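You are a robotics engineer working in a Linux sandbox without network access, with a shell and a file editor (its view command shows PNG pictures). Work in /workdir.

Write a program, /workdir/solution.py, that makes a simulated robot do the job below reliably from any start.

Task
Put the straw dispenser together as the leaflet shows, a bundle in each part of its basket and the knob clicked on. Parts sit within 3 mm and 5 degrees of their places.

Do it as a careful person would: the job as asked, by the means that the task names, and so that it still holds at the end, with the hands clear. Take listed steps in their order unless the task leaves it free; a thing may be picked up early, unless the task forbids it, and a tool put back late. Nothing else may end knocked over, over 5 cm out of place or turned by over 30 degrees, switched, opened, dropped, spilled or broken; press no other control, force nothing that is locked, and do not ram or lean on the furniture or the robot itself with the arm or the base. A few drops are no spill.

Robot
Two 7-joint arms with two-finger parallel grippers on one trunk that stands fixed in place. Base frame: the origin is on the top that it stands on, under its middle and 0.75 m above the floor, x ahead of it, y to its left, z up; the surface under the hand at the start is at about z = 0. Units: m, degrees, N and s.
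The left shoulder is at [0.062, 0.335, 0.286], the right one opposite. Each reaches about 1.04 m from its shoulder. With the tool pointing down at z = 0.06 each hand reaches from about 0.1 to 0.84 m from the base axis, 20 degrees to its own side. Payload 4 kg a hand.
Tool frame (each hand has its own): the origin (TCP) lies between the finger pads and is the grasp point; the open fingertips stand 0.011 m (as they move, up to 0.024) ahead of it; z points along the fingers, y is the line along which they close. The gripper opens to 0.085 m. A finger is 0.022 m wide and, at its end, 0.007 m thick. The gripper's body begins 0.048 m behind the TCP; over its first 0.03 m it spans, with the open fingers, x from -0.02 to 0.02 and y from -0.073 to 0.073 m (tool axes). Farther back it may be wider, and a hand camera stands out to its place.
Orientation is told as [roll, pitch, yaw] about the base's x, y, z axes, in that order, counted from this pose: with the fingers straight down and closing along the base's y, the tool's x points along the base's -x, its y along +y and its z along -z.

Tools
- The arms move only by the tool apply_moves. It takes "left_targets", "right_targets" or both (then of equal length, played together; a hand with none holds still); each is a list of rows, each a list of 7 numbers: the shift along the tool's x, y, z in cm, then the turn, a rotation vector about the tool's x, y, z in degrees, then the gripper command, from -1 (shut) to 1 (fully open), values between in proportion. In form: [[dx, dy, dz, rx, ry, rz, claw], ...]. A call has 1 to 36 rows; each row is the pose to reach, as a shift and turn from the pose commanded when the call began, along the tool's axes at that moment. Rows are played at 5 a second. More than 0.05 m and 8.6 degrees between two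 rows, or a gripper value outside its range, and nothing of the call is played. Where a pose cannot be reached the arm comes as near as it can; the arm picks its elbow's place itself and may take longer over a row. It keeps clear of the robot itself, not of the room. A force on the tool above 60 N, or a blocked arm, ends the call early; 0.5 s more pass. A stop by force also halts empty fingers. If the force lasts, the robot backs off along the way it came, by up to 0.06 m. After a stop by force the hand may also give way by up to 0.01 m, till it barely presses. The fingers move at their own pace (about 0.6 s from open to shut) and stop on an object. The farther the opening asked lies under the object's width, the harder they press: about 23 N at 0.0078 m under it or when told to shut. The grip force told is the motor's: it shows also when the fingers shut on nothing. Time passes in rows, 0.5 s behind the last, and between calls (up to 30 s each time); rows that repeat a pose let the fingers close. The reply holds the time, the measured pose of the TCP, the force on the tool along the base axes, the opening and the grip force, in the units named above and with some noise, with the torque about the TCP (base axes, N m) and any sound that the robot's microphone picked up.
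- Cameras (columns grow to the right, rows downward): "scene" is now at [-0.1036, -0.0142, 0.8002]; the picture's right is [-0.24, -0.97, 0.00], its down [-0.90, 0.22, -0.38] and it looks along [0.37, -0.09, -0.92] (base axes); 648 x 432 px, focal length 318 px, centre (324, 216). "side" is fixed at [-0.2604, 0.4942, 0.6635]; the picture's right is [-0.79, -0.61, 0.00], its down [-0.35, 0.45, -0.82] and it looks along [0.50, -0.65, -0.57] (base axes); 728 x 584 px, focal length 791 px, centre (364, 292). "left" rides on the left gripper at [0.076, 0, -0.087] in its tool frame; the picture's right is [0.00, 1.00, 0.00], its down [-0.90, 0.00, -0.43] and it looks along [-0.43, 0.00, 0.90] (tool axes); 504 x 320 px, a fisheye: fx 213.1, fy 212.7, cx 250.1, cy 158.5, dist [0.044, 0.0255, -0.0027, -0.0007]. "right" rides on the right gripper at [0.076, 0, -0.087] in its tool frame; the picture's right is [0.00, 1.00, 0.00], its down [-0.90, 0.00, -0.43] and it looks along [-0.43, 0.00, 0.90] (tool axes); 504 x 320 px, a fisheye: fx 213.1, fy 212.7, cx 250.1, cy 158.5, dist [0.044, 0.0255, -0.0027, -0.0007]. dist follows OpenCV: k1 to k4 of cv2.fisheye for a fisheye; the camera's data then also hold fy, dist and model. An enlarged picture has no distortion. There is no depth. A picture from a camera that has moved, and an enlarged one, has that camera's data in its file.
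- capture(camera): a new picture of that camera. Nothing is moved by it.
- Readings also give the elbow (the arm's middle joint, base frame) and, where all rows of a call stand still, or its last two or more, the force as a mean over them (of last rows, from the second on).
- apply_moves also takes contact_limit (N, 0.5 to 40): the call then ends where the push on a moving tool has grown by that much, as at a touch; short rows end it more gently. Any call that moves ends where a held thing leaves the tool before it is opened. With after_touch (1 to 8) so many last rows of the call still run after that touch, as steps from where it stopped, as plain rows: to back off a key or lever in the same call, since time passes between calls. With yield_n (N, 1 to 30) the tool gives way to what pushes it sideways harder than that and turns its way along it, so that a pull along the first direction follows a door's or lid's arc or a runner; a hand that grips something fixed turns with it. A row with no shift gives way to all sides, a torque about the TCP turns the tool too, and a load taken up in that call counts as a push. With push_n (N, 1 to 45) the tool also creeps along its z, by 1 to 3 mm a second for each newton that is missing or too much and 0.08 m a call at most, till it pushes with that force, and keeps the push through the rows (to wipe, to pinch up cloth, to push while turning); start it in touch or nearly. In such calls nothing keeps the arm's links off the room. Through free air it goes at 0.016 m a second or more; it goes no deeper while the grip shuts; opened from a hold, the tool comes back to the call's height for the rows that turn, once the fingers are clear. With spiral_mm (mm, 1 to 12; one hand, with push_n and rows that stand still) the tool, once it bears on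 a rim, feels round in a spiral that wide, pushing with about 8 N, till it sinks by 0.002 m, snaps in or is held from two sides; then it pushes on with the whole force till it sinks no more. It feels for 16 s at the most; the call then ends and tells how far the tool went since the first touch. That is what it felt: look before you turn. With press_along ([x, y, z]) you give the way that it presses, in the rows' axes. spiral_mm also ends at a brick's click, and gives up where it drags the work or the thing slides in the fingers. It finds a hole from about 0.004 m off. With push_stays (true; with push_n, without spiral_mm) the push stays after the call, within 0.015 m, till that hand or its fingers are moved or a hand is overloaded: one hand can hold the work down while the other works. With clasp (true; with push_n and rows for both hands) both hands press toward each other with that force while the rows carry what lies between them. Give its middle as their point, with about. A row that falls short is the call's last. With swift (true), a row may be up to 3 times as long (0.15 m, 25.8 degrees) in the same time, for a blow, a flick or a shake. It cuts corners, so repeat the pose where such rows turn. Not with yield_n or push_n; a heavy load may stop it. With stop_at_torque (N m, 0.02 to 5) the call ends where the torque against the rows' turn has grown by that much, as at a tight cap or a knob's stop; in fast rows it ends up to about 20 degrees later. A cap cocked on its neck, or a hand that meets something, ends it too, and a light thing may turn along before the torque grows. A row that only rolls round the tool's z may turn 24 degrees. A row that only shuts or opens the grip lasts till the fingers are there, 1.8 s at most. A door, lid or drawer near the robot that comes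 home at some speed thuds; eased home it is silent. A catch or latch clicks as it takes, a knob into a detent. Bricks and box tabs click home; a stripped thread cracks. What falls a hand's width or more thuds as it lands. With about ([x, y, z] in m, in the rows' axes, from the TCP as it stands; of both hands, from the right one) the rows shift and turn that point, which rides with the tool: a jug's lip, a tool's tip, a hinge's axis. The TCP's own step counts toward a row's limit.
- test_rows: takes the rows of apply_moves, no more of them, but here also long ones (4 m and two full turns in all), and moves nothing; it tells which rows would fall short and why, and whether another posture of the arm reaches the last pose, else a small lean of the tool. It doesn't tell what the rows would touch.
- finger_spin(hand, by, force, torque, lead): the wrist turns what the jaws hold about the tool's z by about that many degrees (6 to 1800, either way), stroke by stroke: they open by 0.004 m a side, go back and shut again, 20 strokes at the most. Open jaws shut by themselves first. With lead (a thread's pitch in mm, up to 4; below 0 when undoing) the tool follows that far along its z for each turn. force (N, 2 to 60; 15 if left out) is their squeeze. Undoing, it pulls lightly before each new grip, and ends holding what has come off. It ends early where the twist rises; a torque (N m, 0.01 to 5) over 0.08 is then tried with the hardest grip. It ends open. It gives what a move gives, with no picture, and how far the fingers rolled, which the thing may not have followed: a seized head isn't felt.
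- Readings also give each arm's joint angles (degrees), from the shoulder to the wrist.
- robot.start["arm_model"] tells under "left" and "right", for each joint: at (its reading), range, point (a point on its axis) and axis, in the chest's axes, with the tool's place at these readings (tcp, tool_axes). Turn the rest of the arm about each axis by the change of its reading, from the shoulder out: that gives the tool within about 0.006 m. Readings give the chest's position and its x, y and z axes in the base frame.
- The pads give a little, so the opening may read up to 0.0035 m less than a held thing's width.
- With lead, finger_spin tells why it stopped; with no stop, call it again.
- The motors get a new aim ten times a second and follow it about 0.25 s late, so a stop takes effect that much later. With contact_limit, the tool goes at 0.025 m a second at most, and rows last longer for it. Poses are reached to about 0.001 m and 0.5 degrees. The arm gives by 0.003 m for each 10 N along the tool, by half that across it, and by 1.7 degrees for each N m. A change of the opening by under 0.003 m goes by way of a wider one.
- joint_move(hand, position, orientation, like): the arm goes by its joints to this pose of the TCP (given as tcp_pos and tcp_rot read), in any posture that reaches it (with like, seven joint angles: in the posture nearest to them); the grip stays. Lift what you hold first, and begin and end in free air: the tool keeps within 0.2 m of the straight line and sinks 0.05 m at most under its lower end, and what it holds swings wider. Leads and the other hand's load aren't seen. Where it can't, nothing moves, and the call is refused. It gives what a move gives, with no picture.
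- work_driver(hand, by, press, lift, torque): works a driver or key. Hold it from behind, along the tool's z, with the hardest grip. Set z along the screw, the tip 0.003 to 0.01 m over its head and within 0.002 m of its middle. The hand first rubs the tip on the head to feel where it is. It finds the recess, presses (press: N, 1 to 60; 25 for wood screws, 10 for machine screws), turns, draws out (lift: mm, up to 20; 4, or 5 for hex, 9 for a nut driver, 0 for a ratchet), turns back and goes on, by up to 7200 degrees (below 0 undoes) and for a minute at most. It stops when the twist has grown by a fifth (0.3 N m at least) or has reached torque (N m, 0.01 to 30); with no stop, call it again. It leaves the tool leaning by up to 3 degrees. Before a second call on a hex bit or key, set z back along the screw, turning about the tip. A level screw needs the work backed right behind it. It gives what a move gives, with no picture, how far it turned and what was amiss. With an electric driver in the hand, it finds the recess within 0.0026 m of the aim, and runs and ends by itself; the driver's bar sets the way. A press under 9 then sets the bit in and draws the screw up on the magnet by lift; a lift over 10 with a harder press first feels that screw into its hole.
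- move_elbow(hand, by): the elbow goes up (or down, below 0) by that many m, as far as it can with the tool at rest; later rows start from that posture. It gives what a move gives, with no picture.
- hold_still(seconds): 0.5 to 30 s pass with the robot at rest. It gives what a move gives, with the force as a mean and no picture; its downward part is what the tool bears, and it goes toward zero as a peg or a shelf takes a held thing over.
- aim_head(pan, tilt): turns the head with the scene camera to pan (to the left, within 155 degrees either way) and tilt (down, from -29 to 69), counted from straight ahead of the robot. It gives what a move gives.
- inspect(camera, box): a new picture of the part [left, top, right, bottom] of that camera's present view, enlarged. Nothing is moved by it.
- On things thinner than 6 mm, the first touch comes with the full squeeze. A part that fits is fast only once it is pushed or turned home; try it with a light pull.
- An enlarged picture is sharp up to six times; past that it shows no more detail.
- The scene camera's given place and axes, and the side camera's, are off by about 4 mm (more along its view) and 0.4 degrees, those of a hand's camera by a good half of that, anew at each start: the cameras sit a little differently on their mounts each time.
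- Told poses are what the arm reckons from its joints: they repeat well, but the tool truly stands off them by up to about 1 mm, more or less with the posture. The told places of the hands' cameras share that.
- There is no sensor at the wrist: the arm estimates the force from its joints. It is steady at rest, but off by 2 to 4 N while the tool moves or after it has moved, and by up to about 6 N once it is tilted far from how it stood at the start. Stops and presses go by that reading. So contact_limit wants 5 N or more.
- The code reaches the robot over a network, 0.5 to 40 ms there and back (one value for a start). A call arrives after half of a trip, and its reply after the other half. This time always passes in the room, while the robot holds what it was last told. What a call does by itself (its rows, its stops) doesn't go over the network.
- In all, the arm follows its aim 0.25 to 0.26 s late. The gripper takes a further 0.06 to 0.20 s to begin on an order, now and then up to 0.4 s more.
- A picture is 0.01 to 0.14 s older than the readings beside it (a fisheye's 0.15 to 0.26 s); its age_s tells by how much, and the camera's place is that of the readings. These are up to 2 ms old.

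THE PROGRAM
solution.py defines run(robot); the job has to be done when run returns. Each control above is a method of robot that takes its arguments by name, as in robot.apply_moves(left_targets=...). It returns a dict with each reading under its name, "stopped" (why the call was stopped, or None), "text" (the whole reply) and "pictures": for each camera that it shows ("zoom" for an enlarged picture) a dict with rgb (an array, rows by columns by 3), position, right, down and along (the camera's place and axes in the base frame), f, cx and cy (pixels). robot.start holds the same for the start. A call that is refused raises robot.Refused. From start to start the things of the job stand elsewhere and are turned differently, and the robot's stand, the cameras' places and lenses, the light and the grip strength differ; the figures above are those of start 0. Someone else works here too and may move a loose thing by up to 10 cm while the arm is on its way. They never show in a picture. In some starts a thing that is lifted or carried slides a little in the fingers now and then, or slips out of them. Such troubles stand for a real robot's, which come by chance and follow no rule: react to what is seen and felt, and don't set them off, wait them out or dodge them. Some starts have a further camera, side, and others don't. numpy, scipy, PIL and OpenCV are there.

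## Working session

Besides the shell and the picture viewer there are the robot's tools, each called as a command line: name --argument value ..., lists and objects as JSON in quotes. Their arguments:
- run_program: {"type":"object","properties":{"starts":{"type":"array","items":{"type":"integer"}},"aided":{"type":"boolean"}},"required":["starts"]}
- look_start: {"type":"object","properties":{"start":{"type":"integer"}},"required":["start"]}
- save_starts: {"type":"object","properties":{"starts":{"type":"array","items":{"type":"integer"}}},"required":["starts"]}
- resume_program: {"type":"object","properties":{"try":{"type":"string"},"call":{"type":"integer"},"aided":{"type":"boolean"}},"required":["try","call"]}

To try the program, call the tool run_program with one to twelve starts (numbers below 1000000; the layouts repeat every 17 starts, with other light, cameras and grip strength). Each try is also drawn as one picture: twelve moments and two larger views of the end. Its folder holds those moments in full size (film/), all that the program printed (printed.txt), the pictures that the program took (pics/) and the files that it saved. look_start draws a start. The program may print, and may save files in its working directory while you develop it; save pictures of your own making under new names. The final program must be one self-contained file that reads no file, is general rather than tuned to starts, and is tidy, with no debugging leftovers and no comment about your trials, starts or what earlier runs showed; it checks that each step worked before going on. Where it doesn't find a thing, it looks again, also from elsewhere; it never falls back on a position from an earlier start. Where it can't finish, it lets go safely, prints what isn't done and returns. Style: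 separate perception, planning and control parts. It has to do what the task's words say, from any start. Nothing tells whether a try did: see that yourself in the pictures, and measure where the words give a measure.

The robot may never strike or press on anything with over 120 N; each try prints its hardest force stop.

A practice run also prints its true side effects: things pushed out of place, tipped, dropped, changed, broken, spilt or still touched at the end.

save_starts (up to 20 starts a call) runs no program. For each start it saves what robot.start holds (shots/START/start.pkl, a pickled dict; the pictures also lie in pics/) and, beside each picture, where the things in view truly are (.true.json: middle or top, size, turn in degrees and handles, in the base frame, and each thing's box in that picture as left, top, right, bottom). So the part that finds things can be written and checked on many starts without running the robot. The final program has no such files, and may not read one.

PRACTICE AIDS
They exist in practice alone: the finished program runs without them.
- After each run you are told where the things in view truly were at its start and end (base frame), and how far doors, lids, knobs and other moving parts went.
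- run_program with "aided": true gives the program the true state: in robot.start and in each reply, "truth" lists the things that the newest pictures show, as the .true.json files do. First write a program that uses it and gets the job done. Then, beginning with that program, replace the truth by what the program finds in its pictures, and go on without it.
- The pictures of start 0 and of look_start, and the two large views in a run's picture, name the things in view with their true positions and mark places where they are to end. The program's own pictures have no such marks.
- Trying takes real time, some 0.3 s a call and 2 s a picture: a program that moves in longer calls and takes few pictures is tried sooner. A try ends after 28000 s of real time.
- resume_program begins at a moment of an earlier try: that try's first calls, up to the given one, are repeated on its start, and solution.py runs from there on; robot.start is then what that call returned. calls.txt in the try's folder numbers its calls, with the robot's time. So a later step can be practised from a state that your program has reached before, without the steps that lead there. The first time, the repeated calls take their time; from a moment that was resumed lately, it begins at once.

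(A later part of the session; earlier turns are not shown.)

```bash
cd /workdir && cat src/40_plan.py
```

```text
# =====================================================================================================
# PLANNING
# =====================================================================================================

FINGERS_DOWN = np.diag([-1.0, 1.0, -1.0])
CRUISE = 0.19       # an empty hand travels at least this high, above all the parts
APPROACH = 0.06     # the straight way into a grasp and out of it
HOVER = 0.02        # a part is aimed from this far above where it first meets the dispenser
BASKET_RIM, STRAW_TOP, LID_SEAT, JAR_TOP, ROD_TOP = 0.048, 0.117, 0.12, 0.126, 0.164      # in the dispenser, above the foot's underside
BUNDLE_RING = 0.013
PAD_HALF = 0.011
STEEPEST_HAND = 66   # the greatest tilt of a hand near the counter


@dataclass(eq=False)
class Part:
    name: str
    shape: Shape
    tilts: tuple        # at which it may lie about, besides upright
    width: float        # between the pads
    opening: float      # of the fingers round it
    tips: float         # height of the fingertips on it in a grip along its axis
    waist: tuple        # the heights between which it has that width
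    crosswise: tuple    # heights at which it may be gripped aslant
    steepest: float     # the greatest slant of a grip in which it may be put in
    leans: tuple        # tilts at which it may be put down
    mouth: float        # height of its base where it first meets the dispenser
    seat: float         # height of its base when it is in place
    place: Place = None
    seated: bool = False


def parts_in_order():
    """The steps of the leaflet that follow the foot."""
    jar = Part('jar', JAR, tilts=(10, 90), width=0.056, opening=0.074, tips=0.092, waist=(0, 0.118),
               crosswise=(0.08, 0.065, 0.095, 0.04), steepest=0, leans=(0, 90), mouth=0.022, seat=0.008)
    basket = Part('basket', BASKET, tilts=(11, 95), width=0.006, opening=0.034, tips=0.124, waist=(0.04, 0.15),
                  crosswise=(0.12, 0.09, 0.065), steepest=0, leans=(0, 10, 95), mouth=JAR_TOP, seat=0.012)
    bundles = [Part(f'bundle {n}', BUNDLE, tilts=(90,), width=0.0163, opening=0.034, tips=0.091, waist=(0, 0.102),
                    crosswise=(0.096, 0.08, 0.05), steepest=90, leans=(0, 90), mouth=ROD_TOP, seat=0.015) for n in (1, 2, 3)]
    lid = Part('lid', LID, tilts=(12, 180), width=0.056, opening=0.074, tips=0.0075, waist=(0.006, 0.014),
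               crosswise=(0.01,), steepest=0, leans=(0, 20, 60, 72, 170), mouth=ROD_TOP, seat=LID_SEAT)
    knob = Part('knob', KNOB, tilts=(90, 120, 180), width=0.024, opening=0.042, tips=0.004, waist=(0.004, 0.016),
                crosswise=(0.011,), steepest=90, leans=(0, 15, 90, 170), mouth=ROD_TOP, seat=0.152)
    return [jar, basket, *bundles, lid, knob]


def shifted(pose, shift):
    return Pose(pose.point + shift, pose.axes)


def backed_off(pose, distance=APPROACH):
    return shifted(pose, -distance * pose.axes[:, 2])


def in_tool(tool, place):
    return Place((place.base - tool.point) @ tool.axes, place.axis @ tool.axes)


def in_room(tool, held):
    return Place(tool.point + tool.axes @ held.base, tool.axes @ held.axis)


def swing(a, b):
    """The least turn that takes one direction to another."""
    return turn(unit(np.cross(a, b)) * angle_between(a, b))


def cheapest_first(options, *further_costs):
    """Yields (total cost, option) in rising order, working the dear further costs out only where needed."""
    heap = [(cost, i, 0) for i, (cost, _) in enumerate(options) if np.isfinite(cost)]
    heapq.heapify(heap)
    while heap and np.isfinite(heap[0][0]):
        cost, i, done = heapq.heappop(heap)
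        if done < len(further_costs):
            heapq.heappush(heap, (cost + further_costs[done](options[i][1]), i, done + 1))
        else:
            yield cost, options[i][1]


# ---- The hand and the arm -------------------------------------------------------------------------------

def tips_ahead(opening):
    """How far the fingertips stand ahead of the TCP: they swing forward as they close."""
    return 0.024 - 0.0572 + np.sqrt(0.0572 ** 2 - (opening / 2 - 0.0055) ** 2)


def box_skin(low, high, step):
    points = grid(*(np.linspace(a, b, 2 + int((b - a) / step)) for a, b in zip(low, high)))
    return points[np.any(np.isclose(points, low) | np.isclose(points, high), axis=1)]


@lru_cache(maxsize=None)
def hand_skin(opening, with_pads=True):
    """Points on the hand, its camera and the wrist, in the tool frame."""
    gap, tip = opening / 2 / MM, tips_ahead(opening) / MM
    half = [box_skin((-20, 0, -95), (20, 30, -48), 8), box_skin((-20, 30, -95), (20, 65 + 0.19 * gap, -42), 9),
            box_skin((-13, gap + 8, -48), (13, gap + 30, tip - 40), 9)]
    if with_pads:
        half += [box_skin((-11, gap, tip - 38), (11, gap + 13.5, tip - 6), 6), box_skin((-11, gap, tip - 6), (11, gap + 7, tip), 5)]
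    mounts = [box_skin((38, -18, -115), (97, 18, -80), 10), box_skin((30, -45, -165), (75, 45, -135), 13),
              box_skin((-58, -17, -122), (-33, 17, -83), 10)]
    wrist = [(38 if z > -135 else 46) * heading(azimuth) + z * UP
             for z in (-88, -105, -125, *range(-145, -380, -26)) for azimuth in range(0, 360, 20)]
    return np.concatenate([*half, np.concatenate(half) * [1, -1, 1], *mounts, wrist]) * MM


def laden_skin(part, held):
    return np.concatenate([hand_skin(part.width), part.shape.skin(held, 0.008)])


def swept(points, poses):
    return np.concatenate([pose.point + points @ pose.axes.T for pose in poses])


class Reach:
    """An arm with its elbow up. Twist is the tool's roll from where the camera points away from the shoulder."""
    UPPER, FORE, HAND = 0.4208, 0.3143, 0.3094

    def __init__(self, hand):
        self.side = 1 if hand == 'left' else -1     # the right arm is the left one's mirror image
        self.shoulder = np.array([0.062, 0.335 * self.side, 0.286])

    def links(self, point, along):
        span = point - self.HAND * along - self.shoulder
        length, way = np.linalg.norm(span), unit(span)
        out = np.clip((self.UPPER ** 2 - self.FORE ** 2 + length ** 2) / (2 * length), -self.UPPER, self.UPPER)
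        upper = out * way + np.sqrt(self.UPPER ** 2 - out ** 2) * unit(UP - way[2] * way)
        return upper, span - upper

    def pose(self, point, along, twist):
        y = unit(np.cross(along, self.links(point, along)[1]))
        return Pose(np.asarray(point, float), np.column_stack([np.cross(y, along), y, along]) @ turn(twist * UP))

    def twist(self, pose):
        roll = self.pose(pose.point, pose.axes[:, 2], 0).axes.T @ pose.axes
        return np.degrees(np.arctan2(roll[1, 0], roll[0, 0]))

    def joints(self, pose):
        """The joint angles for a pose with the fingers down."""
        upper, fore = map(unit, self.links(pose.point, pose.axes[:, 2]))
        return [-self.side * np.degrees(np.arctan2(fore[1], fore[0])), np.degrees(np.arcsin(upper @ unit(fore * [1, 1, 0]))),
                0.0, angle_between(upper, fore), 0.0, angle_between(fore, pose.axes[:, 2]), self.side * self.twist(pose)]

    def strain(self, pose, most_twist=160, least_bend=24):
        """A cost that grows toward the arm's limits and is infinite beyond them. The wrist should bend the
        same way as the elbow or sideways: on the way to any other bend, the elbow swings far out."""
        upper, fore = self.links(pose.point, pose.axes[:, 2])
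        length, bend = np.linalg.norm(upper + fore), angle_between(unit(fore), pose.axes[:, 2])
        inward = unit(fore * (upper @ fore) - upper * (fore @ fore)) @ pose.axes[:, 2]
        margin = min((length - 0.255) / 0.05, (0.722 - length) / 0.04, (bend - least_bend) / 20, (113 - bend) / 10,
                     (np.hypot(*(upper + fore)[:2]) - 0.09) / 0.08, (inward + 0.25) / 0.3)
        twist = abs(self.twist(pose))
        return np.inf if margin < 0 or twist > most_twist else 0.3 * max(1 - margin, (twist - 90) / 50, 0) ** 2

    def glide(self, start, start_twist, goal, via=None, step=0.035):
        """Poses, a row apart, from one pose to another. The wrist turns the way that its limits allow."""
        via = (start.point + goal.point) / 2 if via is None else via
        twist = self.twist(goal)
        count = 1 + int(max(np.linalg.norm(goal.point - start.point) / step, abs(twist - start_twist) / 7.5))
        while count < 150:
            poses = [self.pose((1 - s) ** 2 * start.point + 2 * s * (1 - s) * via + s ** 2 * goal.point,
                               unit((1 - s) * start.axes[:, 2] + s * goal.axes[:, 2]), (1 - s) * start_twist + s * twist)
                     for s in np.linspace(0, 1, count + 1)]
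            excess = max(max(np.linalg.norm(b.point - a.point) / 1.2 / step, turn_between(a, b) / 7.8)
                         for a, b in zip(poses, poses[1:]))
            if excess <= 1:
                return poses[1:]
            count = 1 + int(count * excess)
        return None


def turn_between(a, b):
    return np.degrees(np.arccos(np.clip((np.sum(a.axes * b.axes) - 1) / 2, -1, 1)))


def straight(start, goal, step):
    """Poses, a row apart, along a straight line, for moves that turn the tool little."""
    roll = Rotation.from_matrix(goal.axes @ start.axes.T).as_rotvec(degrees=True)
    count = 1 + int(max(np.linalg.norm(goal.point - start.point) / step, np.linalg.norm(roll) / 5))
    return [Pose(start.point + s * (goal.point - start.point), turn(s * roll) @ start.axes)
            for s in np.arange(1, count + 1) / count]


# ---- What stands in the way -------------------------------------------------------------------------------

def box(middle, half, axes=np.eye(3)):
    """The distance from a box, as a function of points."""
    def distance(points):
        x, y, z = (np.abs(points @ axis - np.dot(middle, axis)) - reach for axis, reach in zip(axes.T, half))
        outside = np.sqrt(np.maximum(x, 0) ** 2 + np.maximum(y, 0) ** 2 + np.maximum(z, 0) ** 2)
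        return outside + np.minimum(np.maximum(np.maximum(x, y), z), 0)
    return distance


MAST_FOOT = Shape([(0, 0, 0), (62, 0, 0), (62, 45, 0), (40, 45, 0), (40, 90, 0), (0, 90, 0)])
ROBOT_BODY = [partial(MAST_FOOT.distance, upright([0, 0, 0])), box([-0.0225, 0, 0.095], [0.0975, 0.026, 0.01]),
              box([-0.09, 0, 0.4], [0.02, 0.02, 0.32], turn([0, -16.7, 0])),
              *(box([0.05, y, 0.17], [0.055, 0.055, 0.17]) for y in (0.335, -0.335))]


class Room:
    """The counter with all that stands on it."""

    def __init__(self, parts):
        self.parts = parts
        self.foot = None
        self.furnish(None, None)
        self.set_clutter(np.zeros(level_grid(CLUTTER_STEP).shape[:2]))

    def furnish(self, board, leaflet):
        self.floors, self.blocks, self.fixtures = [lambda points: points[..., 2]], [], list(ROBOT_BODY)
        if board is not None:
            origin, axes = board * [1, 1, 0], turn(board[2] * UP)
            self.floors.append(box(origin, [*BOARD_HALF, BOARD_TOP], axes))
            self.blocks.append(box(origin + axes @ BLOCK_TOP * [1, 1, 0], [*BLOCK_HALF, BLOCK_TOP[2]], axes))
        if leaflet is not None:
            origin, axes = leaflet * [1, 1, 0], turn(leaflet[2] * UP)
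            rise, behind = axes @ LEAFLET_RISE, axes @ np.cross([0, 1, 0], unit(LEAFLET_RISE))
            self.fixtures.append(box(origin + rise / 2 + 0.1 * behind, [0.1, LEAFLET_HALF_WIDTH, np.linalg.norm(rise) / 2],
                                     np.column_stack([behind, axes[:, 1], unit(rise)])))
            self.fixtures.append(lambda points: origin[0] + rise[0] + 0.05 - points[..., 0])

    def set_clutter(self, heights):
        """Beyond the work area, clutter is taken to stand everywhere."""
        filled = np.arange(0.5, 22) * CLUTTER_STEP < np.pad(heights, 1, constant_values=CLUTTER_TOP)[..., None]
        outside, inside = (np.maximum(ndimage.distance_transform_edt(cells) - 0.5, 0) for cells in (~filled, filled))
        self.clutter_gaps = CLUTTER_STEP * (outside - inside)

    def clutter(self, points):
        cells = (points - [WORK_AREA[0][0], WORK_AREA[1][0], 0]) / CLUTTER_STEP + [1, 1, -0.5]
        return ndimage.map_coordinates(self.clutter_gaps, np.moveaxis(cells, -1, 0), order=1, mode='nearest')

    def solids(self, without=None):
        """The foot and the parts whose places are known, as (shape, place)."""
        known = [(part.shape, part.place) for part in self.parts if part is not without and part.place is not None]
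        return known if self.foot is None else [(FOOT, self.foot), *known]

    def taken(self, points, margin=3 * MM, with_block=True):
        """Which points lie in or just by a known thing."""
        return np.any([distance(points) < margin for distance in self.fixtures + with_block * self.blocks] +
                      [encloses(shape, place, points, margin) for shape, place in self.solids()], axis=0)

    def ground(self, point):
        """The height of the ground under a point: the counter's or the board's."""
        return BOARD_TOP * any(floor(point * [1, 1, 0]) < 0 for floor in self.floors[1:])

    def cost(self, points, without=None, comfort=0.02):
        """Grows as the points near things and is infinite where they touch one. Clutter, whose shape is
        only roughly known, never forbids; the ground, which is known best, may be neared the most."""
        gaps = [4 * floor(points).min() for floor in self.floors] + [thing(points).min() for thing in self.blocks + self.fixtures]
        gaps += [shape.distance(place, points).min() for shape, place in self.solids(without)]
        if min(gaps) < 0.5 * MM:
            return np.inf
        gaps = np.array([*gaps, self.clutter(points).min()])
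        return float(np.sum(np.maximum(1 - gaps / comfort, 0) ** 2))

    def open_spots(self, without):
        """Places on level ground with room round them, as (cost, point), the nearer the foot the cheaper."""
        ring = np.array([radius * heading(azimuth) for radius in (0.02, 0.045) for azimuth in range(0, 360, 30)])
        spots = []
        for spot in grid(np.arange(0.12, 0.42, 0.03), np.arange(-0.3, 0.34, 0.03), [0.0]):
            levels = {self.ground(point) for point in spot + ring}
            if len(levels) == 1:
                spot = spot + levels.pop() * UP
                around = np.concatenate([spot + ring + level * UP for level in (0.01, 0.04, 0.09)])
                spots.append((self.cost(around, without, comfort=0.03) + 0.5 * apart(spot, self.foot.base), spot))
        return sorted((entry for entry in spots if np.isfinite(entry[0])), key=lambda entry: entry[0])


# ---- Grasps, deliveries, viewpoints and routes ----------------------------------------------------------------

# A direct plan delivers into the dispenser, any other onto the counter, for a better grip from there.
Plan = namedtuple('Plan', 'hand place grip grasp direct delivery')


class Planner:
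    def __init__(self, room):
        self.room = room
        self.reach = {hand: Reach(hand) for hand in HANDS}

    def plans(self, part, seats, hand_out, shunned):
        """Ways to take a part up and deliver it, the best first."""
        grips = list(self.grips(part))
        spots = lru_cache(maxsize=None)(lambda: self.rests(part, seats))
        options = []
        for place in [part.place, flipped(BUNDLE, part.place)] if part.shape is BUNDLE else [part.place]:
            across = np.cross(UP, place.axis)
            y = unit(across) if np.linalg.norm(across) > 0.02 else np.array([0.0, 1.0, 0.0])
            frames = np.column_stack([np.cross(y, place.axis), y, place.axis]) @ turn(np.arange(0, 360, 15)[:, None] * UP)
            for (i, (cost, slant, grip)), axes in product(enumerate(grips), frames):
                grasp = Pose(place.base + axes @ grip.point, axes @ grip.axes)
                tilt = angle_between(grasp.axes[:, 2], -UP)
                if tilt < STEEPEST_HAND:
                    cost += 0.15 * (tilt / 45) ** 2 + (abs(grasp.axes[2, 1]) if slant else 0)
                    for hand, direct in product(HANDS, (True, False) if slant <= part.steepest else (False,)):
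                        tried = sum(other.hand == hand and turn_between(other.grasp, grasp) < 25 for other in shunned)
                        options.append((cost + 0.1 * (hand != hand_out) + 0.7 * (not direct) + 0.4 * tried,
                                        Plan(hand, place, i, grasp, direct, None)))

        @lru_cache(maxsize=None)
        def delivery(hand, i, direct):
            held = in_tool(grips[i][2], upright([0, 0, 0]))
            haste = 1 + sum(not plan.direct for plan in shunned)
            ways = self.insertions(hand, part, held, seats) if direct else self.set_downs(hand, part, held, spots(), haste=haste)
            return next(ways, (np.inf, None))

        for _, plan in cheapest_first(options, lambda plan: self.strain(plan.hand, plan.grasp),
                                      lambda plan: self.grasp_cost(part, plan.grasp),
                                      lambda plan: delivery(plan.hand, plan.grip, plan.direct)[0]):
            yield plan._replace(delivery=delivery(plan.hand, plan.grip, plan.direct)[1])

    def strain(self, hand, pose):
        return self.reach[hand].strain(pose) + self.reach[hand].strain(backed_off(pose))

    @staticmethod
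    def grips(part):
        """Tool poses on a part that stands at the origin, as (cost, slant from its axis, pose)."""
        ahead = tips_ahead(part.width)
        yield 0.0, 0, Pose((part.tips + ahead) * UP, FINGERS_DOWN)
        waist = np.linspace(*part.waist, 50)[:, None] * UP
        for slant, side, (rank, height) in product(range(15, 180, 15), (1, -1), enumerate(part.crosswise)):
            axes = turn([0, side * slant, 0]) @ FINGERS_DOWN
            for depth in np.array([-4, -1, 2, 5, 9, 14]) * MM:
                grip = Pose(height * UP + (depth - ahead) * axes[:, 2], axes)
                x, _, z = ((waist - grip.point) @ axes).T
                bite = np.minimum(PAD_HALF - np.abs(x), ahead - z).max()    # how far inside the pads' border it touches them
                gap = part.shape.distance(upright([0, 0, 0]), swept(hand_skin(part.width, False), [grip])).min()
                if bite > 3 * MM and gap > 4 * MM:
                    yield 0.15 * (min(slant, 60) / 45) ** 2 + 0.05 * rank + 0.18 * PAD_HALF / bite - 5 * depth, slant, grip

    def grasp_cost(self, part, grasp):
        way_in = swept(hand_skin(part.opening), [backed_off(grasp, share * APPROACH) for share in (0, 0.33, 0.67, 1)])
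        lifted = part.shape.skin(part.place, 0.01) - APPROACH * grasp.axes[:, 2]
        return self.room.cost(np.concatenate([way_in, swept(hand_skin(part.width), [grasp]), lifted]), without=part)

    def insertions(self, hand, part, held, seats, now=None):
        """Tool poses that put a held part on one of the seats, as (cost, pose), the best first."""
        options = []
        for seat, spin in product(seats, range(0, 360, 15)):
            axes = turn(spin * UP) @ swing(FINGERS_DOWN @ held.axis, UP) @ FINGERS_DOWN
            radial = abs(axes[:, 1] @ unit((seat - self.room.foot.base) * [1, 1, 0]))     # a finger would be by the rod
            cost = np.inf if radial > (0.3 if axes[2, 2] < -0.6 else 0.55) else radial
            pose = self.release_pose(part, held, seat, axes)
            if part.shape is BUNDLE:    # it should be between the dividers when it is let go
                cost += 40 * max(in_room(pose, held).base[2] - self.room.foot.base[2] - BASKET_RIM + 3 * MM, 0)
            cost += self.reach[hand].strain(pose) + self.reach[hand].strain(self.hover_pose(part, held, pose))
            options.append((cost + self.wrist_turn(hand, now, pose), pose))
        return cheapest_first(options, lambda pose: 0.3 * self.room.cost(swept(hand_skin(part.opening), [pose, backed_off(pose, 0.03)]), part))

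    def release_pose(self, part, held, seat, axes):
        """Where the hand lets go: with the part on its seat or, for a bundle, with the fingers just over the jar."""
        pose = Pose(seat - axes @ held.base, axes)
        if part.shape is not BUNDLE:
            return pose
        x, y, z = (swept(hand_skin(part.width), [pose]) - self.room.foot.base).T
        return shifted(pose, (JAR_TOP + 2.5 * MM - z[np.hypot(x, y) < JAR.radius + 6 * MM].min()) * UP)

    def hover_pose(self, part, held, pose, above=HOVER):
        return shifted(pose, (self.room.foot.base[2] + part.mouth + above - in_room(pose, held).base[2]) * UP)

    def wrist_turn(self, hand, now, pose):
        return 0.0 if now is None else abs(self.reach[hand].twist(pose) - self.reach[hand].twist(now)) / 1500

    def rests(self, part, seats):
        """Open spots from which a hand that reaches the dispenser can take the part along its axis."""
        height = part.tips + tips_ahead(part.width)
        held = in_tool(Pose(height * UP, FINGERS_DOWN), upright([0, 0, 0]))
        able = [self.reach[hand] for hand in HANDS if next(self.insertions(hand, part, held, seats), None)]
        spots = [(cost + min((reach.strain(reach.pose(spot + height * UP, -UP, 0)) for reach in able), default=0), spot)
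                 for cost, spot in self.room.open_spots(part)]
        spread = []
        for cost, spot in sorted(spots, key=lambda entry: entry[0]):
            if np.isfinite(cost) and all(apart(spot, other) > 0.05 for _, other in spread):
                spread.append((cost, spot))
        return spread[:20]

    def righting_cost(self, part, place):
        """How hard it would be to take a lying part aslant, in order to stand it up."""
        if place.axis[2] > 0.5:
            return 0.0
        top = unit(place.axis * [1, 1, 0])
        along, y = -unit(0.7 * top + UP), np.cross(top, UP)
        pose = Pose(part.shape.middle(place) - 0.03 * along, np.column_stack([np.cross(y, along), y, along]))
        cost = min(self.strain(hand, pose) for hand in HANDS)
        return min(1.0, cost if cost > 1 else cost + self.room.cost(swept(hand_skin(part.opening), [pose]), part))

    def set_downs(self, hand, part, held, spots, now=None, haste=1):
        """Tool poses that put a held part down on one of the spots, the more upright the more haste there is."""
        options = []
        slant = angle_between(held.axis, -UP)
        for lean in (lean for lean in part.leans if -20 < slant - lean < STEEPEST_HAND):
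            top = turn(lean * unit(np.cross(held.axis, -UP))) @ held.axis
            axes = swing(FINGERS_DOWN @ top, UP) @ FINGERS_DOWN
            point = part.shape.resting(axes @ held.axis, 0) * UP - axes @ part.shape.middle(held)
            if point[2] + (hand_skin(part.width) @ axes[2]).min() > MM:
                spins = turn(np.arange(0, 360, 30)[:, None] * UP)
                options += [(cost + haste * (lean / 100 + (lean / 90) ** 2), Pose(spot + spin @ point, spin @ axes))
                            for (cost, spot), spin in product(spots, spins)]

        def crowding(pose):
            points = [swept(hand_skin(part.width), [pose]), swept(hand_skin(part.opening), [pose, backed_off(pose)])]
            return self.room.cost(np.concatenate(points), part)

        return cheapest_first(options, lambda pose: self.strain(hand, pose) + self.wrist_turn(hand, now, pose), crowding,
                              lambda pose: 3 * self.righting_cost(part, in_room(pose, held)))

    def viewpoint(self, hand, now, target, slopes, skin, without=None):
        """A pose from which the hand's camera sees the target, from above or from one of the slopes aside."""
        options = []
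        for slope, spin, height in product(slopes, range(0, 360, 20), np.arange(CRUISE, 0.37, 0.025)):
            axes = turn(spin * UP) @ FINGERS_DOWN
            rise = height - CAMERA_ON_TOOL[2] - target[2]
            right, down, depth = CAMERA_AXES_ON_TOOL @ (-(slope + UP) @ axes)
            if rise > 0.14 and abs(right) < 0.65 * depth and -0.53 * depth < down < 0.05 * depth:
                pose = Pose(target + rise * (slope + UP) - axes @ CAMERA_ON_TOOL, axes)
                hidden = np.max(unit(skin[skin[:, 2] > 0] - CAMERA_ON_TOOL) @ unit(-(slope + UP) @ axes)) > np.cos(0.032 / rise)
                options.append((2 * height + 0.5 * apart(pose.point, now.point) + hidden, pose))

        def further_cost(pose):
            cost = self.reach[hand].strain(pose) + 2 * self.wrist_turn(hand, now, pose)
            return cost + self.room.cost(swept(skin, [pose]), without, comfort=0.03) if np.isfinite(cost) else cost

        return cheapest_first(options, further_cost)

    def route(self, hand, start, twist, goal, skin, carried=None):
        """Rows from one pose to another: up, across at the lowest free height, and down."""
        reach, (low, high) = self.reach[hand], sorted((start.point[2], goal.point[2]))
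        floor = max(low, CRUISE) if carried is None else high
        sides = [None, *(np.array([x, (start.point[1] + goal.point[1]) / 2, 0]) for x in (0.2, 0.36, 0.5))]
        options = [(2 * (height - floor) + 0.1 * (side is not None), (height, side))
                   for height, side in product(np.arange(floor, 0.46, 0.025), sides)]
        routes = {}

        def further_cost(option):
            height, side = option
            ends = [shifted(pose, max(height - pose.point[2], 0) * UP) for pose in (start, goal)]
            via = None if side is None else side + max(end.point[2] for end in ends) * UP
            across = reach.glide(ends[0], twist + (reach.twist(ends[0]) - twist + 180) % 360 - 180, ends[1], via)
            if across is None or any(np.isinf(reach.strain(pose, 200, 12)) for pose in across):
                return np.inf
            routes[id(option)] = straight(start, ends[0], 0.025) + across + straight(ends[1], goal, 0.025)
            return self.room.cost(swept(skin, [ends[0], *across]), carried, comfort=0.03)

        return next((routes[id(option)] for _, option in cheapest_first(options, further_cost)), None)
```

```bash
cd /workdir && cat src/50_control.py src/00_head.py && cat dev/debug.py && cat dev/load.py && cat dev/show.sh && cat build.sh
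```

```text
# =====================================================================================================
# CONTROL
# =====================================================================================================

PARKING = {'left': (0.27, 0.5, 0.4), 'right': (0.25, -0.58, 0.4)}


class Mishap(Exception):
    """A step did not go as planned."""


class Arm:
    def __init__(self, robot, hand):
        self.robot, self.hand, self.reach = robot, hand, Reach(hand)
        self.opening = 0.085    # as it was last asked for
        self.part = None        # what the fingers hold
        self.held = None        # and its place in the tool frame
        self.parked = False
        self.clicks = 0
        self.read(robot.start)

    def read(self, reply):
        axes = Rotation.from_euler('xyz', reply[f'{self.hand}_tcp_rot'], degrees=True).as_matrix() @ FINGERS_DOWN
        self.pose = Pose(np.array(reply[f'{self.hand}_tcp_pos'], float), axes)
        self.width, self.elbow = reply[f'{self.hand}_gripper_width'], np.array(reply[f'{self.hand}_elbow'])
        self.twist = self.reach.side * reply[f'{self.hand}_joint angles'][6]
        self.clicks += any(sound in reply.get('text', '').partition('heard:')[2] for sound in ('snap', 'click'))

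    def skin(self):
        """Points on the hand and on what it holds, in the tool frame."""
        return hand_skin(self.opening) if self.part is None else laden_skin(self.part, self.held)

    def rows(self, poses):
        """The poses as the robot takes them. The turns run on without a jump, also past half a turn."""
        (point, axes), roll, rows = self.pose, np.zeros(3), []
        for pose in poses:
            short = Rotation.from_matrix(axes.T @ pose.axes).as_rotvec(degrees=True)
            roll = min((short, short - 360 * unit(short)), key=lambda way: np.linalg.norm(way - roll))
            rows.append([*(100 * (pose.point - point) @ axes).tolist(), *roll.tolist(), 2 * self.opening / 0.085 - 1])
        return rows

    def call(self, method, **arguments):
        try:
            reply = method(**arguments)
        except self.robot.Refused as refusal:
            raise Mishap(f'the robot refused a move ({refusal})') from None
        self.read(reply)
        if self.part is not None and self.width < self.part.width - 0.004:
            name, self.part.place, self.part = self.part.name, None, None
            raise Mishap(f'the {name} slipped out of the fingers')
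        return reply

    def follow(self, poses, **guard):
        """Plays the poses. With a guard, returns whether it ended the move; other stops are mishaps."""
        self.parked = False
        for first in range(0, len(poses), 20):
            chunk = poses[first:first + 20]
            reply = self.call(self.robot.apply_moves, **{f'{self.hand}_targets': self.rows(chunk)}, **guard)
            if reply['stopped'] and guard:
                return True
            if reply['stopped'] or np.linalg.norm(self.pose.point - chunk[-1].point) > 0.006 or turn_between(self.pose, chunk[-1]) > 3:
                raise Mishap(f'the {self.hand} arm did not get where it should ({reply["stopped"] or "out of reach"})')
        return False

    def cruise(self, route):
        """Follows a route through free air. The elbow, which tends to sink on the way, is kept up."""
        ends = np.linspace(0, len(route), 2 + len(route) // 14).astype(int)
        for first, last in zip(ends, ends[1:]):
            self.follow((route + 2 * route[-1:])[first:last + 2 * (last == len(route))])
            sunk = (self.reach.shoulder + self.reach.links(self.pose.point, self.pose.axes[:, 2])[0] - self.elbow)[2]
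            if sunk > 0.04:
                self.call(self.robot.move_elbow, hand=self.hand, by=float(sunk))

    def move(self, goal, step=0.02):
        self.follow(straight(self.pose, goal, step) + [goal])

    def move_exactly(self, goal):
        for _ in range(3):
            self.move(goal, 0.008)
            if np.linalg.norm(self.pose.point - goal.point) < 0.35 * MM:
                break

    def feel(self, goal, force, step=2 * MM):
        """Moves slowly toward a pose and returns whether it touched something on the way."""
        return self.follow(straight(self.pose, goal, step), contact_limit=force)

    def open(self, opening):
        self.part, self.opening = None, opening
        self.follow([self.pose] * 2)

    def grip(self, part):
        self.opening = 0.0
        self.follow([self.pose] * 3)
        if abs(self.width - part.width) > 0.0035:
            raise Mishap(f'the fingers did not close on the {part.name}')
        self.part, self.held = part, in_tool(self.pose, part.place)

    def can_follow(self, *legs):
        """Asks the robot, which also knows its own body, whether the arm can go along these lists of poses."""
        stride = max(7, sum(map(len, legs)) // (35 - len(legs)) + 1)
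        rows = self.rows([pose for leg in legs for pose in leg[::-stride][::-1]])
        try:
            return 'would fall short' not in self.robot.test_rows(**{f'{self.hand}_targets': rows})['text']
        except self.robot.Refused:
            return True

    def parking_pose(self):
        return self.reach.pose(np.array(PARKING[self.hand]), -UP, float(np.clip(self.twist, -90, 90)))

    def park(self):
        """Takes the arm by its joints to its parking place and into its usual posture. Returns whether it got there."""
        if self.pose.point[2] < 0.33:
            self.move(shifted(self.pose, (0.335 - self.pose.point[2]) * UP))
        pose = self.parking_pose()
        angles = Rotation.from_matrix(pose.axes @ FINGERS_DOWN).as_euler('xyz', degrees=True)
        try:
            self.read(self.robot.joint_move(hand=self.hand, position=pose.point.tolist(), orientation=angles.tolist(),
                                            like=[float(angle) for angle in self.reach.joints(pose)]))
        except self.robot.Refused:
            pass
        self.parked = np.linalg.norm(self.pose.point - pose.point) < 0.02
        return self.parked


class Cameras:
    def __init__(self, robot):
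        self.robot = robot
        self.lenses = robot.start['pictures']
        self.mounts = {camera: np.zeros(6) for camera in ('scene', *HANDS)}

    def enlarge(self, camera, low, high):
        size = self.lenses[camera]['rgb'].shape[1::-1]
        corners = np.clip([*np.floor(low), *np.ceil(high)], 0, size * 2)
        return self.robot.inspect(camera=camera, box=[int(c) for c in corners])['pictures']['zoom']

    def lower(self, view, by):
        """Notes that the camera of a view sat lower than was thought."""
        self.mounts[view.camera][:3] -= view.told_axes @ (by * UP)
        view.correct(self.mounts[view.camera])

    def overview(self):
        """The work area as the head sees it, pieced together from four enlargements."""
        whole = View('scene', self.robot.capture(camera='scene')['pictures']['scene'])
        pixels = whole.pixels(np.concatenate([grid(*WORK_AREA, [0.0]), [[WORK_AREA[0][1], 0, 0.16]]]))
        middle, half = (pixels.min(axis=0) + pixels.max(axis=0)) / 2, np.ptp(pixels, axis=0) / 2
        tile = max(half[0] / 3, half[1] / 2) * np.array([3, 2]) + [6, 4]
        lows = [middle - [3, 2] - corner * (tile - [6, 4]) for corner in grid([0, 1], [0, 1])]
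        return View('scene', stitch([self.enlarge('scene', low, low + tile) for low in lows]), self.mounts['scene'])

    def wide(self, hand):
        """What a hand's camera sees above the fingers."""
        lens = self.lenses[hand]
        low, high = np.array([[-0.65, -0.75], [0.65, 0.26]]) * lens['f'] + [lens['cx'], lens['cy']]
        return View(hand, self.enlarge(hand, low, high), self.mounts[hand])

    def close_up(self, arm, shape, place, margin=0.012):
        lens = self.lenses[arm.hand]
        local = ((shape.skin(place, 0.01) - arm.pose.point) @ arm.pose.axes - CAMERA_ON_TOOL) @ CAMERA_AXES_ON_TOOL.T
        matrix = np.array([[lens['f'], 0, lens['cx']], [0, lens['f'], lens['cy']], [0, 0, 1]], float)
        pixels = cv2.fisheye.projectPoints(local[None], np.zeros(3), np.zeros(3), matrix, np.array(lens['dist'], float))[0][0]
        half = max(np.ptp(pixels, axis=0).max() / 2 + margin * lens['f'] / local[:, 2].mean(), 36)
        middle = (pixels.min(axis=0) + pixels.max(axis=0)) / 2
        return View(arm.hand, self.enlarge(arm.hand, middle - half, middle + half), self.mounts[arm.hand])
"""Puts the straw dispenser together: jar into foot, basket into jar, three bundles, lid, knob.

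The file has four parts. PERCEPTION fits models of the parts to the edges in pictures and maps what
else stands about. PLANNING picks hands, grasps and free paths. CONTROL drives the arms and cameras.
THE JOB strings these together, checks each step and repeats it where it did not work.
Lengths are in metres and angles in degrees, unless a name says otherwise.
"""
import copy
import heapq
from collections import namedtuple
from dataclasses import dataclass
from functools import cached_property, lru_cache, partial
from itertools import islice, product

import cv2
import numpy as np
from scipy import ndimage
from scipy.optimize import least_squares
from scipy.spatial.transform import Rotation

MM = 0.001
UP = np.array([0.0, 0.0, 1.0])
HANDS = ('left', 'right')

Place = namedtuple('Place', 'base axis')    # of a part: the middle of its underside, and its own "up"
Pose = namedtuple('Pose', 'point axes')     # of a tool: the TCP, and its x, y and z as columns


def unit(v):
    return v / np.maximum(np.linalg.norm(v, axis=-1, keepdims=True), 1e-12)


def turn(rotation_vector):
    return Rotation.from_rotvec(rotation_vector, degrees=True).as_matrix()


def angle_between(a, b):
    return np.degrees(np.arccos(np.clip(np.dot(a, b), -1.0, 1.0)))


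def heading(azimuth, tilt=90.0):
    """The unit vector that leans by tilt from the vertical toward the azimuth."""
    a, t = np.radians([azimuth, tilt])
    return np.array([np.sin(t) * np.cos(a), np.sin(t) * np.sin(a), np.cos(t)])


def axes_around(axis):
    """Right-handed axes, as columns, of which the last is the given one."""
    x = unit(np.cross([0.0, 1.0, 0.0] if abs(axis[1]) < 0.9 else [1.0, 0.0, 0.0], axis))
    return np.column_stack([x, np.cross(axis, x), axis])


def grid(*ranges):
    return np.stack(np.meshgrid(*ranges, indexing='ij'), axis=-1).reshape(-1, len(ranges))


def apart(a, b):
    """The distance between two points as seen from above."""
    return float(np.hypot(a[0] - b[0], a[1] - b[1]))



# ---- development hooks (not part of the final file)
import pickle, time, traceback, functools
CAP = 2300; DROP = 1; LOG = open('log.txt', 'w'); DUMP = []; T0 = time.process_time(); W0 = time.time(); COST = {}; STATE = {'truth': {}, 'time': 0, 'calls': 0}
def log(*a):
    LOG.write('%4.0f %3d %3.0f %4.0f ' % (STATE['time'], STATE['calls'], time.process_time() - T0, time.time() - W0) + ' '.join(str(x) for x in a) + '\n'); LOG.flush()
_print = print
def print(*a):
    _print(*a); log('PRINT', *a)
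mm = lambda v: '[' + ' '.join('%.1f' % (x * 1000) for x in v) + ']'
NAMES = {FOOT: 'foot', JAR: 'jar', BASKET: 'basket', BUNDLE: 'bundle', LID: 'lid', KNOB: 'knob', JAR_RIM: 'rim'}
def told(shape, place):
    n = NAMES.get(shape, '?'); m = shape.middle(place); s = '%s %s tilt %.1f' % (n, mm(m), angle_between(place.axis, UP))
    T = [t for t in STATE['truth'] if t['name'].endswith('jar' if n == 'rim' else n)]
    if T:
        t = min(T, key=lambda t: np.linalg.norm(m - t['centre'])); s += ' (err %s tilt %s)' % (mm(m - t['centre']), t['tilt'])
    return s
class Spy:
    def __init__(self, robot): self.__dict__.update(r=robot, start=robot.start, Refused=robot.Refused)
    def __getattr__(self, name):
        f = getattr(self.r, name)
        def call(**k):
            STATE['calls'] += 1
            if STATE['time'] > CAP: raise RuntimeError('debug cap')
            w = time.time()
            if name == 'apply_moves' and STATE.pop('drop', None):
                key = [n for n in k if n.endswith('_targets')][0]; rows = k[key][:1 + int(RNG.uniform() * len(k[key]))]
                r = f(**{key: rows + [rows[-1][:6] + [min(2 * (STATE['w'] + 0.006) / 0.085 - 1, 1)]] * 3}); log('INJECTED drop at', mm(r[key[:-8] + '_tcp_pos']))
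                k = {key: [[0, 0, 0, 0, 0, 0, -1]] * 4}
            try: r = f(**k)
            except self.Refused as e: log('REFUSED', name, str(e)[:200]); raise
            c = COST.setdefault(name, [0, 0]); c[0] += 1; c[1] += time.time() - w
            STATE['time'] = r.get('time', STATE['time'])
            if r.get('truth'): STATE['truth'] = r['truth']
            ex = [l for l in r['text'].split('\n') if not l.startswith(('left_', 'right_', 'chest', 'head', 'time', 'left joints allow', 'right joints allow'))]
            if name == 'test_rows':
                if 'would fall short' in r['text']: log('   test', r['text'][:260].replace('\n', ' '))
            elif name in ('apply_moves', 'joint_move') and (ex or r['stopped'] or 'contact_limit' in k or name == 'joint_move'):
                h = k.get('hand') or ('left' if 'left_targets' in k else 'right')
                log('   ', name[:5], h[0], mm(r[h + '_tcp_pos']), 'F', r[h + '_contact_force'], 'w %.1f' % (r[h + '_gripper_width'] * 1000), 'q', [round(q) for q in r[h + '_joint angles']], ' '.join(ex).replace('the force on the tool changed by as much as was asked', 'touch')[:90])
            if name == 'apply_moves':
                h = 'left' if 'left_targets' in k else 'right'; R = Reach(h)
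                ax = Rotation.from_euler('xyz', r[h + '_tcp_rot'], degrees=True).as_matrix() @ FINGERS_DOWN
                off = np.array(r[h + '_elbow']) - R.shoulder - R.links(np.array(r[h + '_tcp_pos']), ax[:, 2])[0]
                if off[2] < -0.07: log('ELBOW off', h, mm(off), r[h + '_elbow'])
                if np.linalg.norm(r[h + '_contact_force']) > 9: log('FORCE', h, r[h + '_contact_force'], mm(r[h + '_tcp_pos']))
            if name == 'move_elbow': log('    elbow by %.2f' % k['by'], r[k['hand'] + '_elbow'], [round(q) for q in r[k['hand'] + '_joint angles']], ' '.join(ex)[:100])
            return r
        return call
def raw(v): return dict(camera=v.camera, jpg=cv2.imencode('.png', v.rgb)[1], focal=v.focal, centre=v.centre, origin=v.origin, axes=v.axes)
def hook(owner, name, after):
    f = owner[name] if isinstance(owner, dict) else getattr(owner, name)
    @functools.wraps(f)
    def g(*a, **k):
        r = f(*a, **k); after(r, *a, **k); return r
    if isinstance(owner, dict): owner[name] = g
    else: setattr(owner, name, g)
G = globals()
def keep(tag, shape, views, **k): DUMP.append(dict(tag=tag, shape=NAMES.get(shape), views=[raw(v) for v in views], truth=STATE['truth'], call=STATE['calls'], **{n: tuple(v) if isinstance(v, tuple) else v for n, v in k.items()}))
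def _pin(r, shape, tilts, views, place): log('pin', told(shape, r[0]), '%.2f' % r[1], len(views)); keep('pin', shape, views, guess=place, place=r[0], score=r[1])
def _held(r, shape, view, guess, tool):
    log('held', told(shape, r[0]), '%.2f' % r[1], 'moved', mm((r[0].base - guess.base) @ tool.axes), '%.1f' % angle_between(r[0].axis, guess.axis)); keep('held', shape, [view], guess=guess, tool=tool, place=r[0], score=r[1])
def _stock(r, job, views):
    keep('survey', None, views)
    for s, p in job.room.solids(): log('survey', told(s, p), '%.2f' % likeness(s, views, s.middle(p)[None], p.axis[None], 0.8 * MM)[0])
def _plan(r, job, part, shunned):
    log('plan', part.name, r.hand, 'direct' if r.direct else 'staged', 'tilt %.0f twist %.0f slant %.0f' % (angle_between(r.grasp.axes[:, 2], -UP), job.planner.reach[r.hand].twist(r.grasp), angle_between(r.grasp.axes[:, 2], -r.place.axis)), 'cost %.2f' % job.planner.grasp_cost(part, r.grasp), 'to', mm(r.delivery.point))
_fit = fit; DEPTH = [0]
def fit(shape, views, place, *a, **k):
    import sys
    r = _fit(shape, views, place, *a, **k); who = sys._getframe(1).f_code.co_name
    if who in ('pick', 'sight_dispenser', 'check', 'dispenser_is_there') and k.get('finest') != MM:
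        log(who, told(shape, r[0]), '%.2f' % r[1], 'moved', mm(r[0].base - place.base)); keep(who, shape, views, guess=place, place=r[0], score=r[1])
    return r
hook(G, 'pin_down', _pin); hook(G, 'find_held', _held); hook(Job, 'take_stock', _stock); hook(Job, 'choose', _plan)
hook(G, 'divider_azimuth', lambda r, *a: log('dividers %.0f %.2f' % r, [(t['yaw'] + 90) % 120 for t in STATE['truth'] if t['name'].endswith('basket')]))
hook(G, 'find_straw_ends', lambda r, v, g: r[1] > 0.33 and log('ends', mm(r[0] - g), '%.2f' % r[1]))
hook(Job, 'check', lambda r, job, arm, part: log('CHECK', part.name, r))
hook(Arm, 'grip', lambda r, arm, part: log('grip', part.name, '%.1f' % (arm.width * 1000)))
_cruise = Arm.cruise; DROPPED = set()
def cruise(arm, route):
    if DROP and arm.part is not None and arm.part.name not in DROPPED and arm.part.name[:6] + arm.part.name[7:] not in ('bundle1', 'bundle3')[int(RNG.integers(2)):]:
        DROPPED.add(arm.part.name); cut = int(RNG.uniform(0, 0.95) * len(route))
        if cut > 1: _cruise(arm, route[:cut])
        STATE['drop'] = True; STATE['w'] = arm.part.width; arm.follow(route[cut:cut + 2])
    return _cruise(arm, route)
Arm.cruise = cruise
def run(robot):
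    G['RNG'] = np.random.default_rng(int(np.asarray(robot.start['pictures']['scene']['rgb']).sum()))
    try: Job(Spy(robot)).run()
    except Exception: log(traceback.format_exc()); _print(traceback.format_exc()[-700:])
    finally: pickle.dump(DUMP, open('dump.pkl', 'wb')); log('END', {k: (v[0], round(v[1])) for k, v in COST.items()})
import sys,glob,pickle,time,numpy as np
sys.path.insert(0,'/workdir')
from mont import mont
np.set_printoptions(precision=2,suppress=True,linewidth=170)
import types
S=types.ModuleType('S'); sys.modules['S']=S
exec(compile(''.join(open(f).read() for f in sorted(glob.glob('/workdir/src/*.py'))),'S','exec'),S.__dict__)
def survey(o):
    V=[v for v in o['views'] if v['tag']=='survey']
    return [S.View('scene',S.stitch([v for v in V if v['cam']=='scene']))]+[S.View(v['cam'],v) for v in V if v['cam']!='scene']

import cv2
from scipy.spatial.transform import Rotation as Rot
SH=lambda:{'foot':S.FOOT,'jar':S.JAR,'basket':S.BASKET,'bundle':S.BUNDLE,'lid':S.LID,'knob':S.KNOB}
def draw(view,shape,place,col=(0,255,0),img=None,sc=1):
    img=cv2.resize(view.rgb,None,fx=sc,fy=sc,interpolation=cv2.INTER_CUBIC) if img is None else img
    P,_=shape.edges(view.origin,shape.middle(place)[None],place.axis[None])
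    for u in view.pixels(P[0]): cv2.circle(img,tuple(np.int32(np.round(((u+0.5)*sc-0.5)*16))),14,col,-1,cv2.LINE_AA,4)
    return img
def crop(view,shape,place,size=400,pad=1.15,extra=(),gain=1.0):
    P,_=shape.edges(view.origin,shape.middle(place)[None],place.axis[None]); u=view.pixels(P[0])
    c=(u.min(0)+u.max(0))/2; h=np.ptp(u,axis=0).max()/2*pad; sc=size/2/h
    M=np.array([[sc,0,size/2-sc*c[0]],[0,sc,size/2-sc*c[1]]])
    img=cv2.warpAffine(np.uint8(np.clip(view.rgb*float(gain),0,255)),M,(size,size),flags=cv2.INTER_CUBIC)
    for sh,pl,col in [(shape,place,(0,255,0)),*extra]:
        P,_=sh.edges(view.origin,sh.middle(pl)[None],pl.axis[None])
        for q in view.pixels(P[0])@M[:,:2].T+M[:,2]: cv2.circle(img,tuple(np.int32(np.round(q*16))),12,col,-1,cv2.LINE_AA,4)
    return img
def tile(ims,cols,out='/workdir/tmp/a.png'):
    ims=list(ims)
    while len(ims)%cols: ims.append(ims[0]*0)
    cv2.imwrite(out,np.vstack([np.hstack(ims[i:i+cols]) for i in range(0,len(ims),cols)])[...,::-1])

def unraw(r):
    v=S.View.__new__(S.View); v.camera=r['camera']; v.rgb=cv2.imdecode(r['jpg'],1); v.focal=r['focal']; v.centre=r['centre']
    v.origin=v.told_origin=r['origin']; v.axes=v.told_axes=r['axes']; v.edge_fields={}
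    return v
def dump(run):
    D=pickle.load(open(glob.glob('/workdir/runs/%s*/dump.pkl'%run)[0],'rb'))
    for d in D: d['views']=[unraw(r) for r in d['views']]
    return D
def offline(run,k=0,start=0):
    """a Job whose room comes from survey k of a run (cached)"""
    import os
    job=S.Job(types.SimpleNamespace(start=pickle.load(open('/workdir/shots/%d/start.pkl'%start,'rb'))))
    f='/workdir/tmp/room_%s_%d.pkl'%(run,k)
    if not os.path.exists(f):
        V=[d for d in dump(run) if d['tag']=='survey'][k]['views']; job.take_stock(V)
        H=S.clutter_heights(V,S.partial(job.room.taken,margin=0.012))
        pickle.dump(dict(parts=[tuple(p.place) if p.place else None for p in job.parts],foot=tuple(job.room.foot),board=S.find_board(V),leaflet=S.find_leaflet(V),H=H),open(f,'wb'))
    o=pickle.load(open(f,'rb')); job.room.furnish(o['board'],o['leaflet']); job.room.set_clutter(o['H']); job.room.foot=S.Place(*o['foot'])
    for p,q in zip(job.parts,o['parts']): p.place=S.Place(*q) if q else None
    job.H=o['H']; job.empty=[job.room.foot.base+0.013*S.heading(a) for a in (0,120,240)]
    return job
def plan_map(job,clouds=(),out='/workdir/tmp/a.png',sc=1000):
    """top view: x up, y left"""
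    H=job.H; img=cv2.applyColorMap(np.uint8(np.clip(H/0.16,0,1)*255),cv2.COLORMAP_BONE); img=cv2.resize(img,None,fx=sc/100,fy=sc/100,interpolation=cv2.INTER_NEAREST)
    px=lambda p:(int((p[1]+0.485)*sc),int((p[0]+0.085)*sc))
    for s,p in job.room.solids():
        for q in s.skin(p,0.004): cv2.circle(img,px(q),1,(0,255,0),-1)
    for pts in clouds:
        for q in pts[np.argsort(-pts[:,2])]: cv2.circle(img,px(q),1,(0,int(np.clip(q[2]/0.16,0,1)*255),255),-1)
    cv2.imwrite(out,img[::-1,::-1])
#!/bin/sh
# brief view of logs: dev/show.sh runs/015*
for d in "$@"; do echo "== $d"; grep -E "PRINT|END|Traceback|Error|REFUSED|plan |ELBOW" $d/log.txt | cut -c1-150; done
#!/bin/sh
# ./build.sh [debug]: solution.py from src/*.py
cd /workdir; cat src/*.py > solution.py; [ "$1" = debug ] && cat dev/debug.py >> solution.py; python3 -c "import ast;ast.parse(open('solution.py').read())" && wc -l solution.py
```

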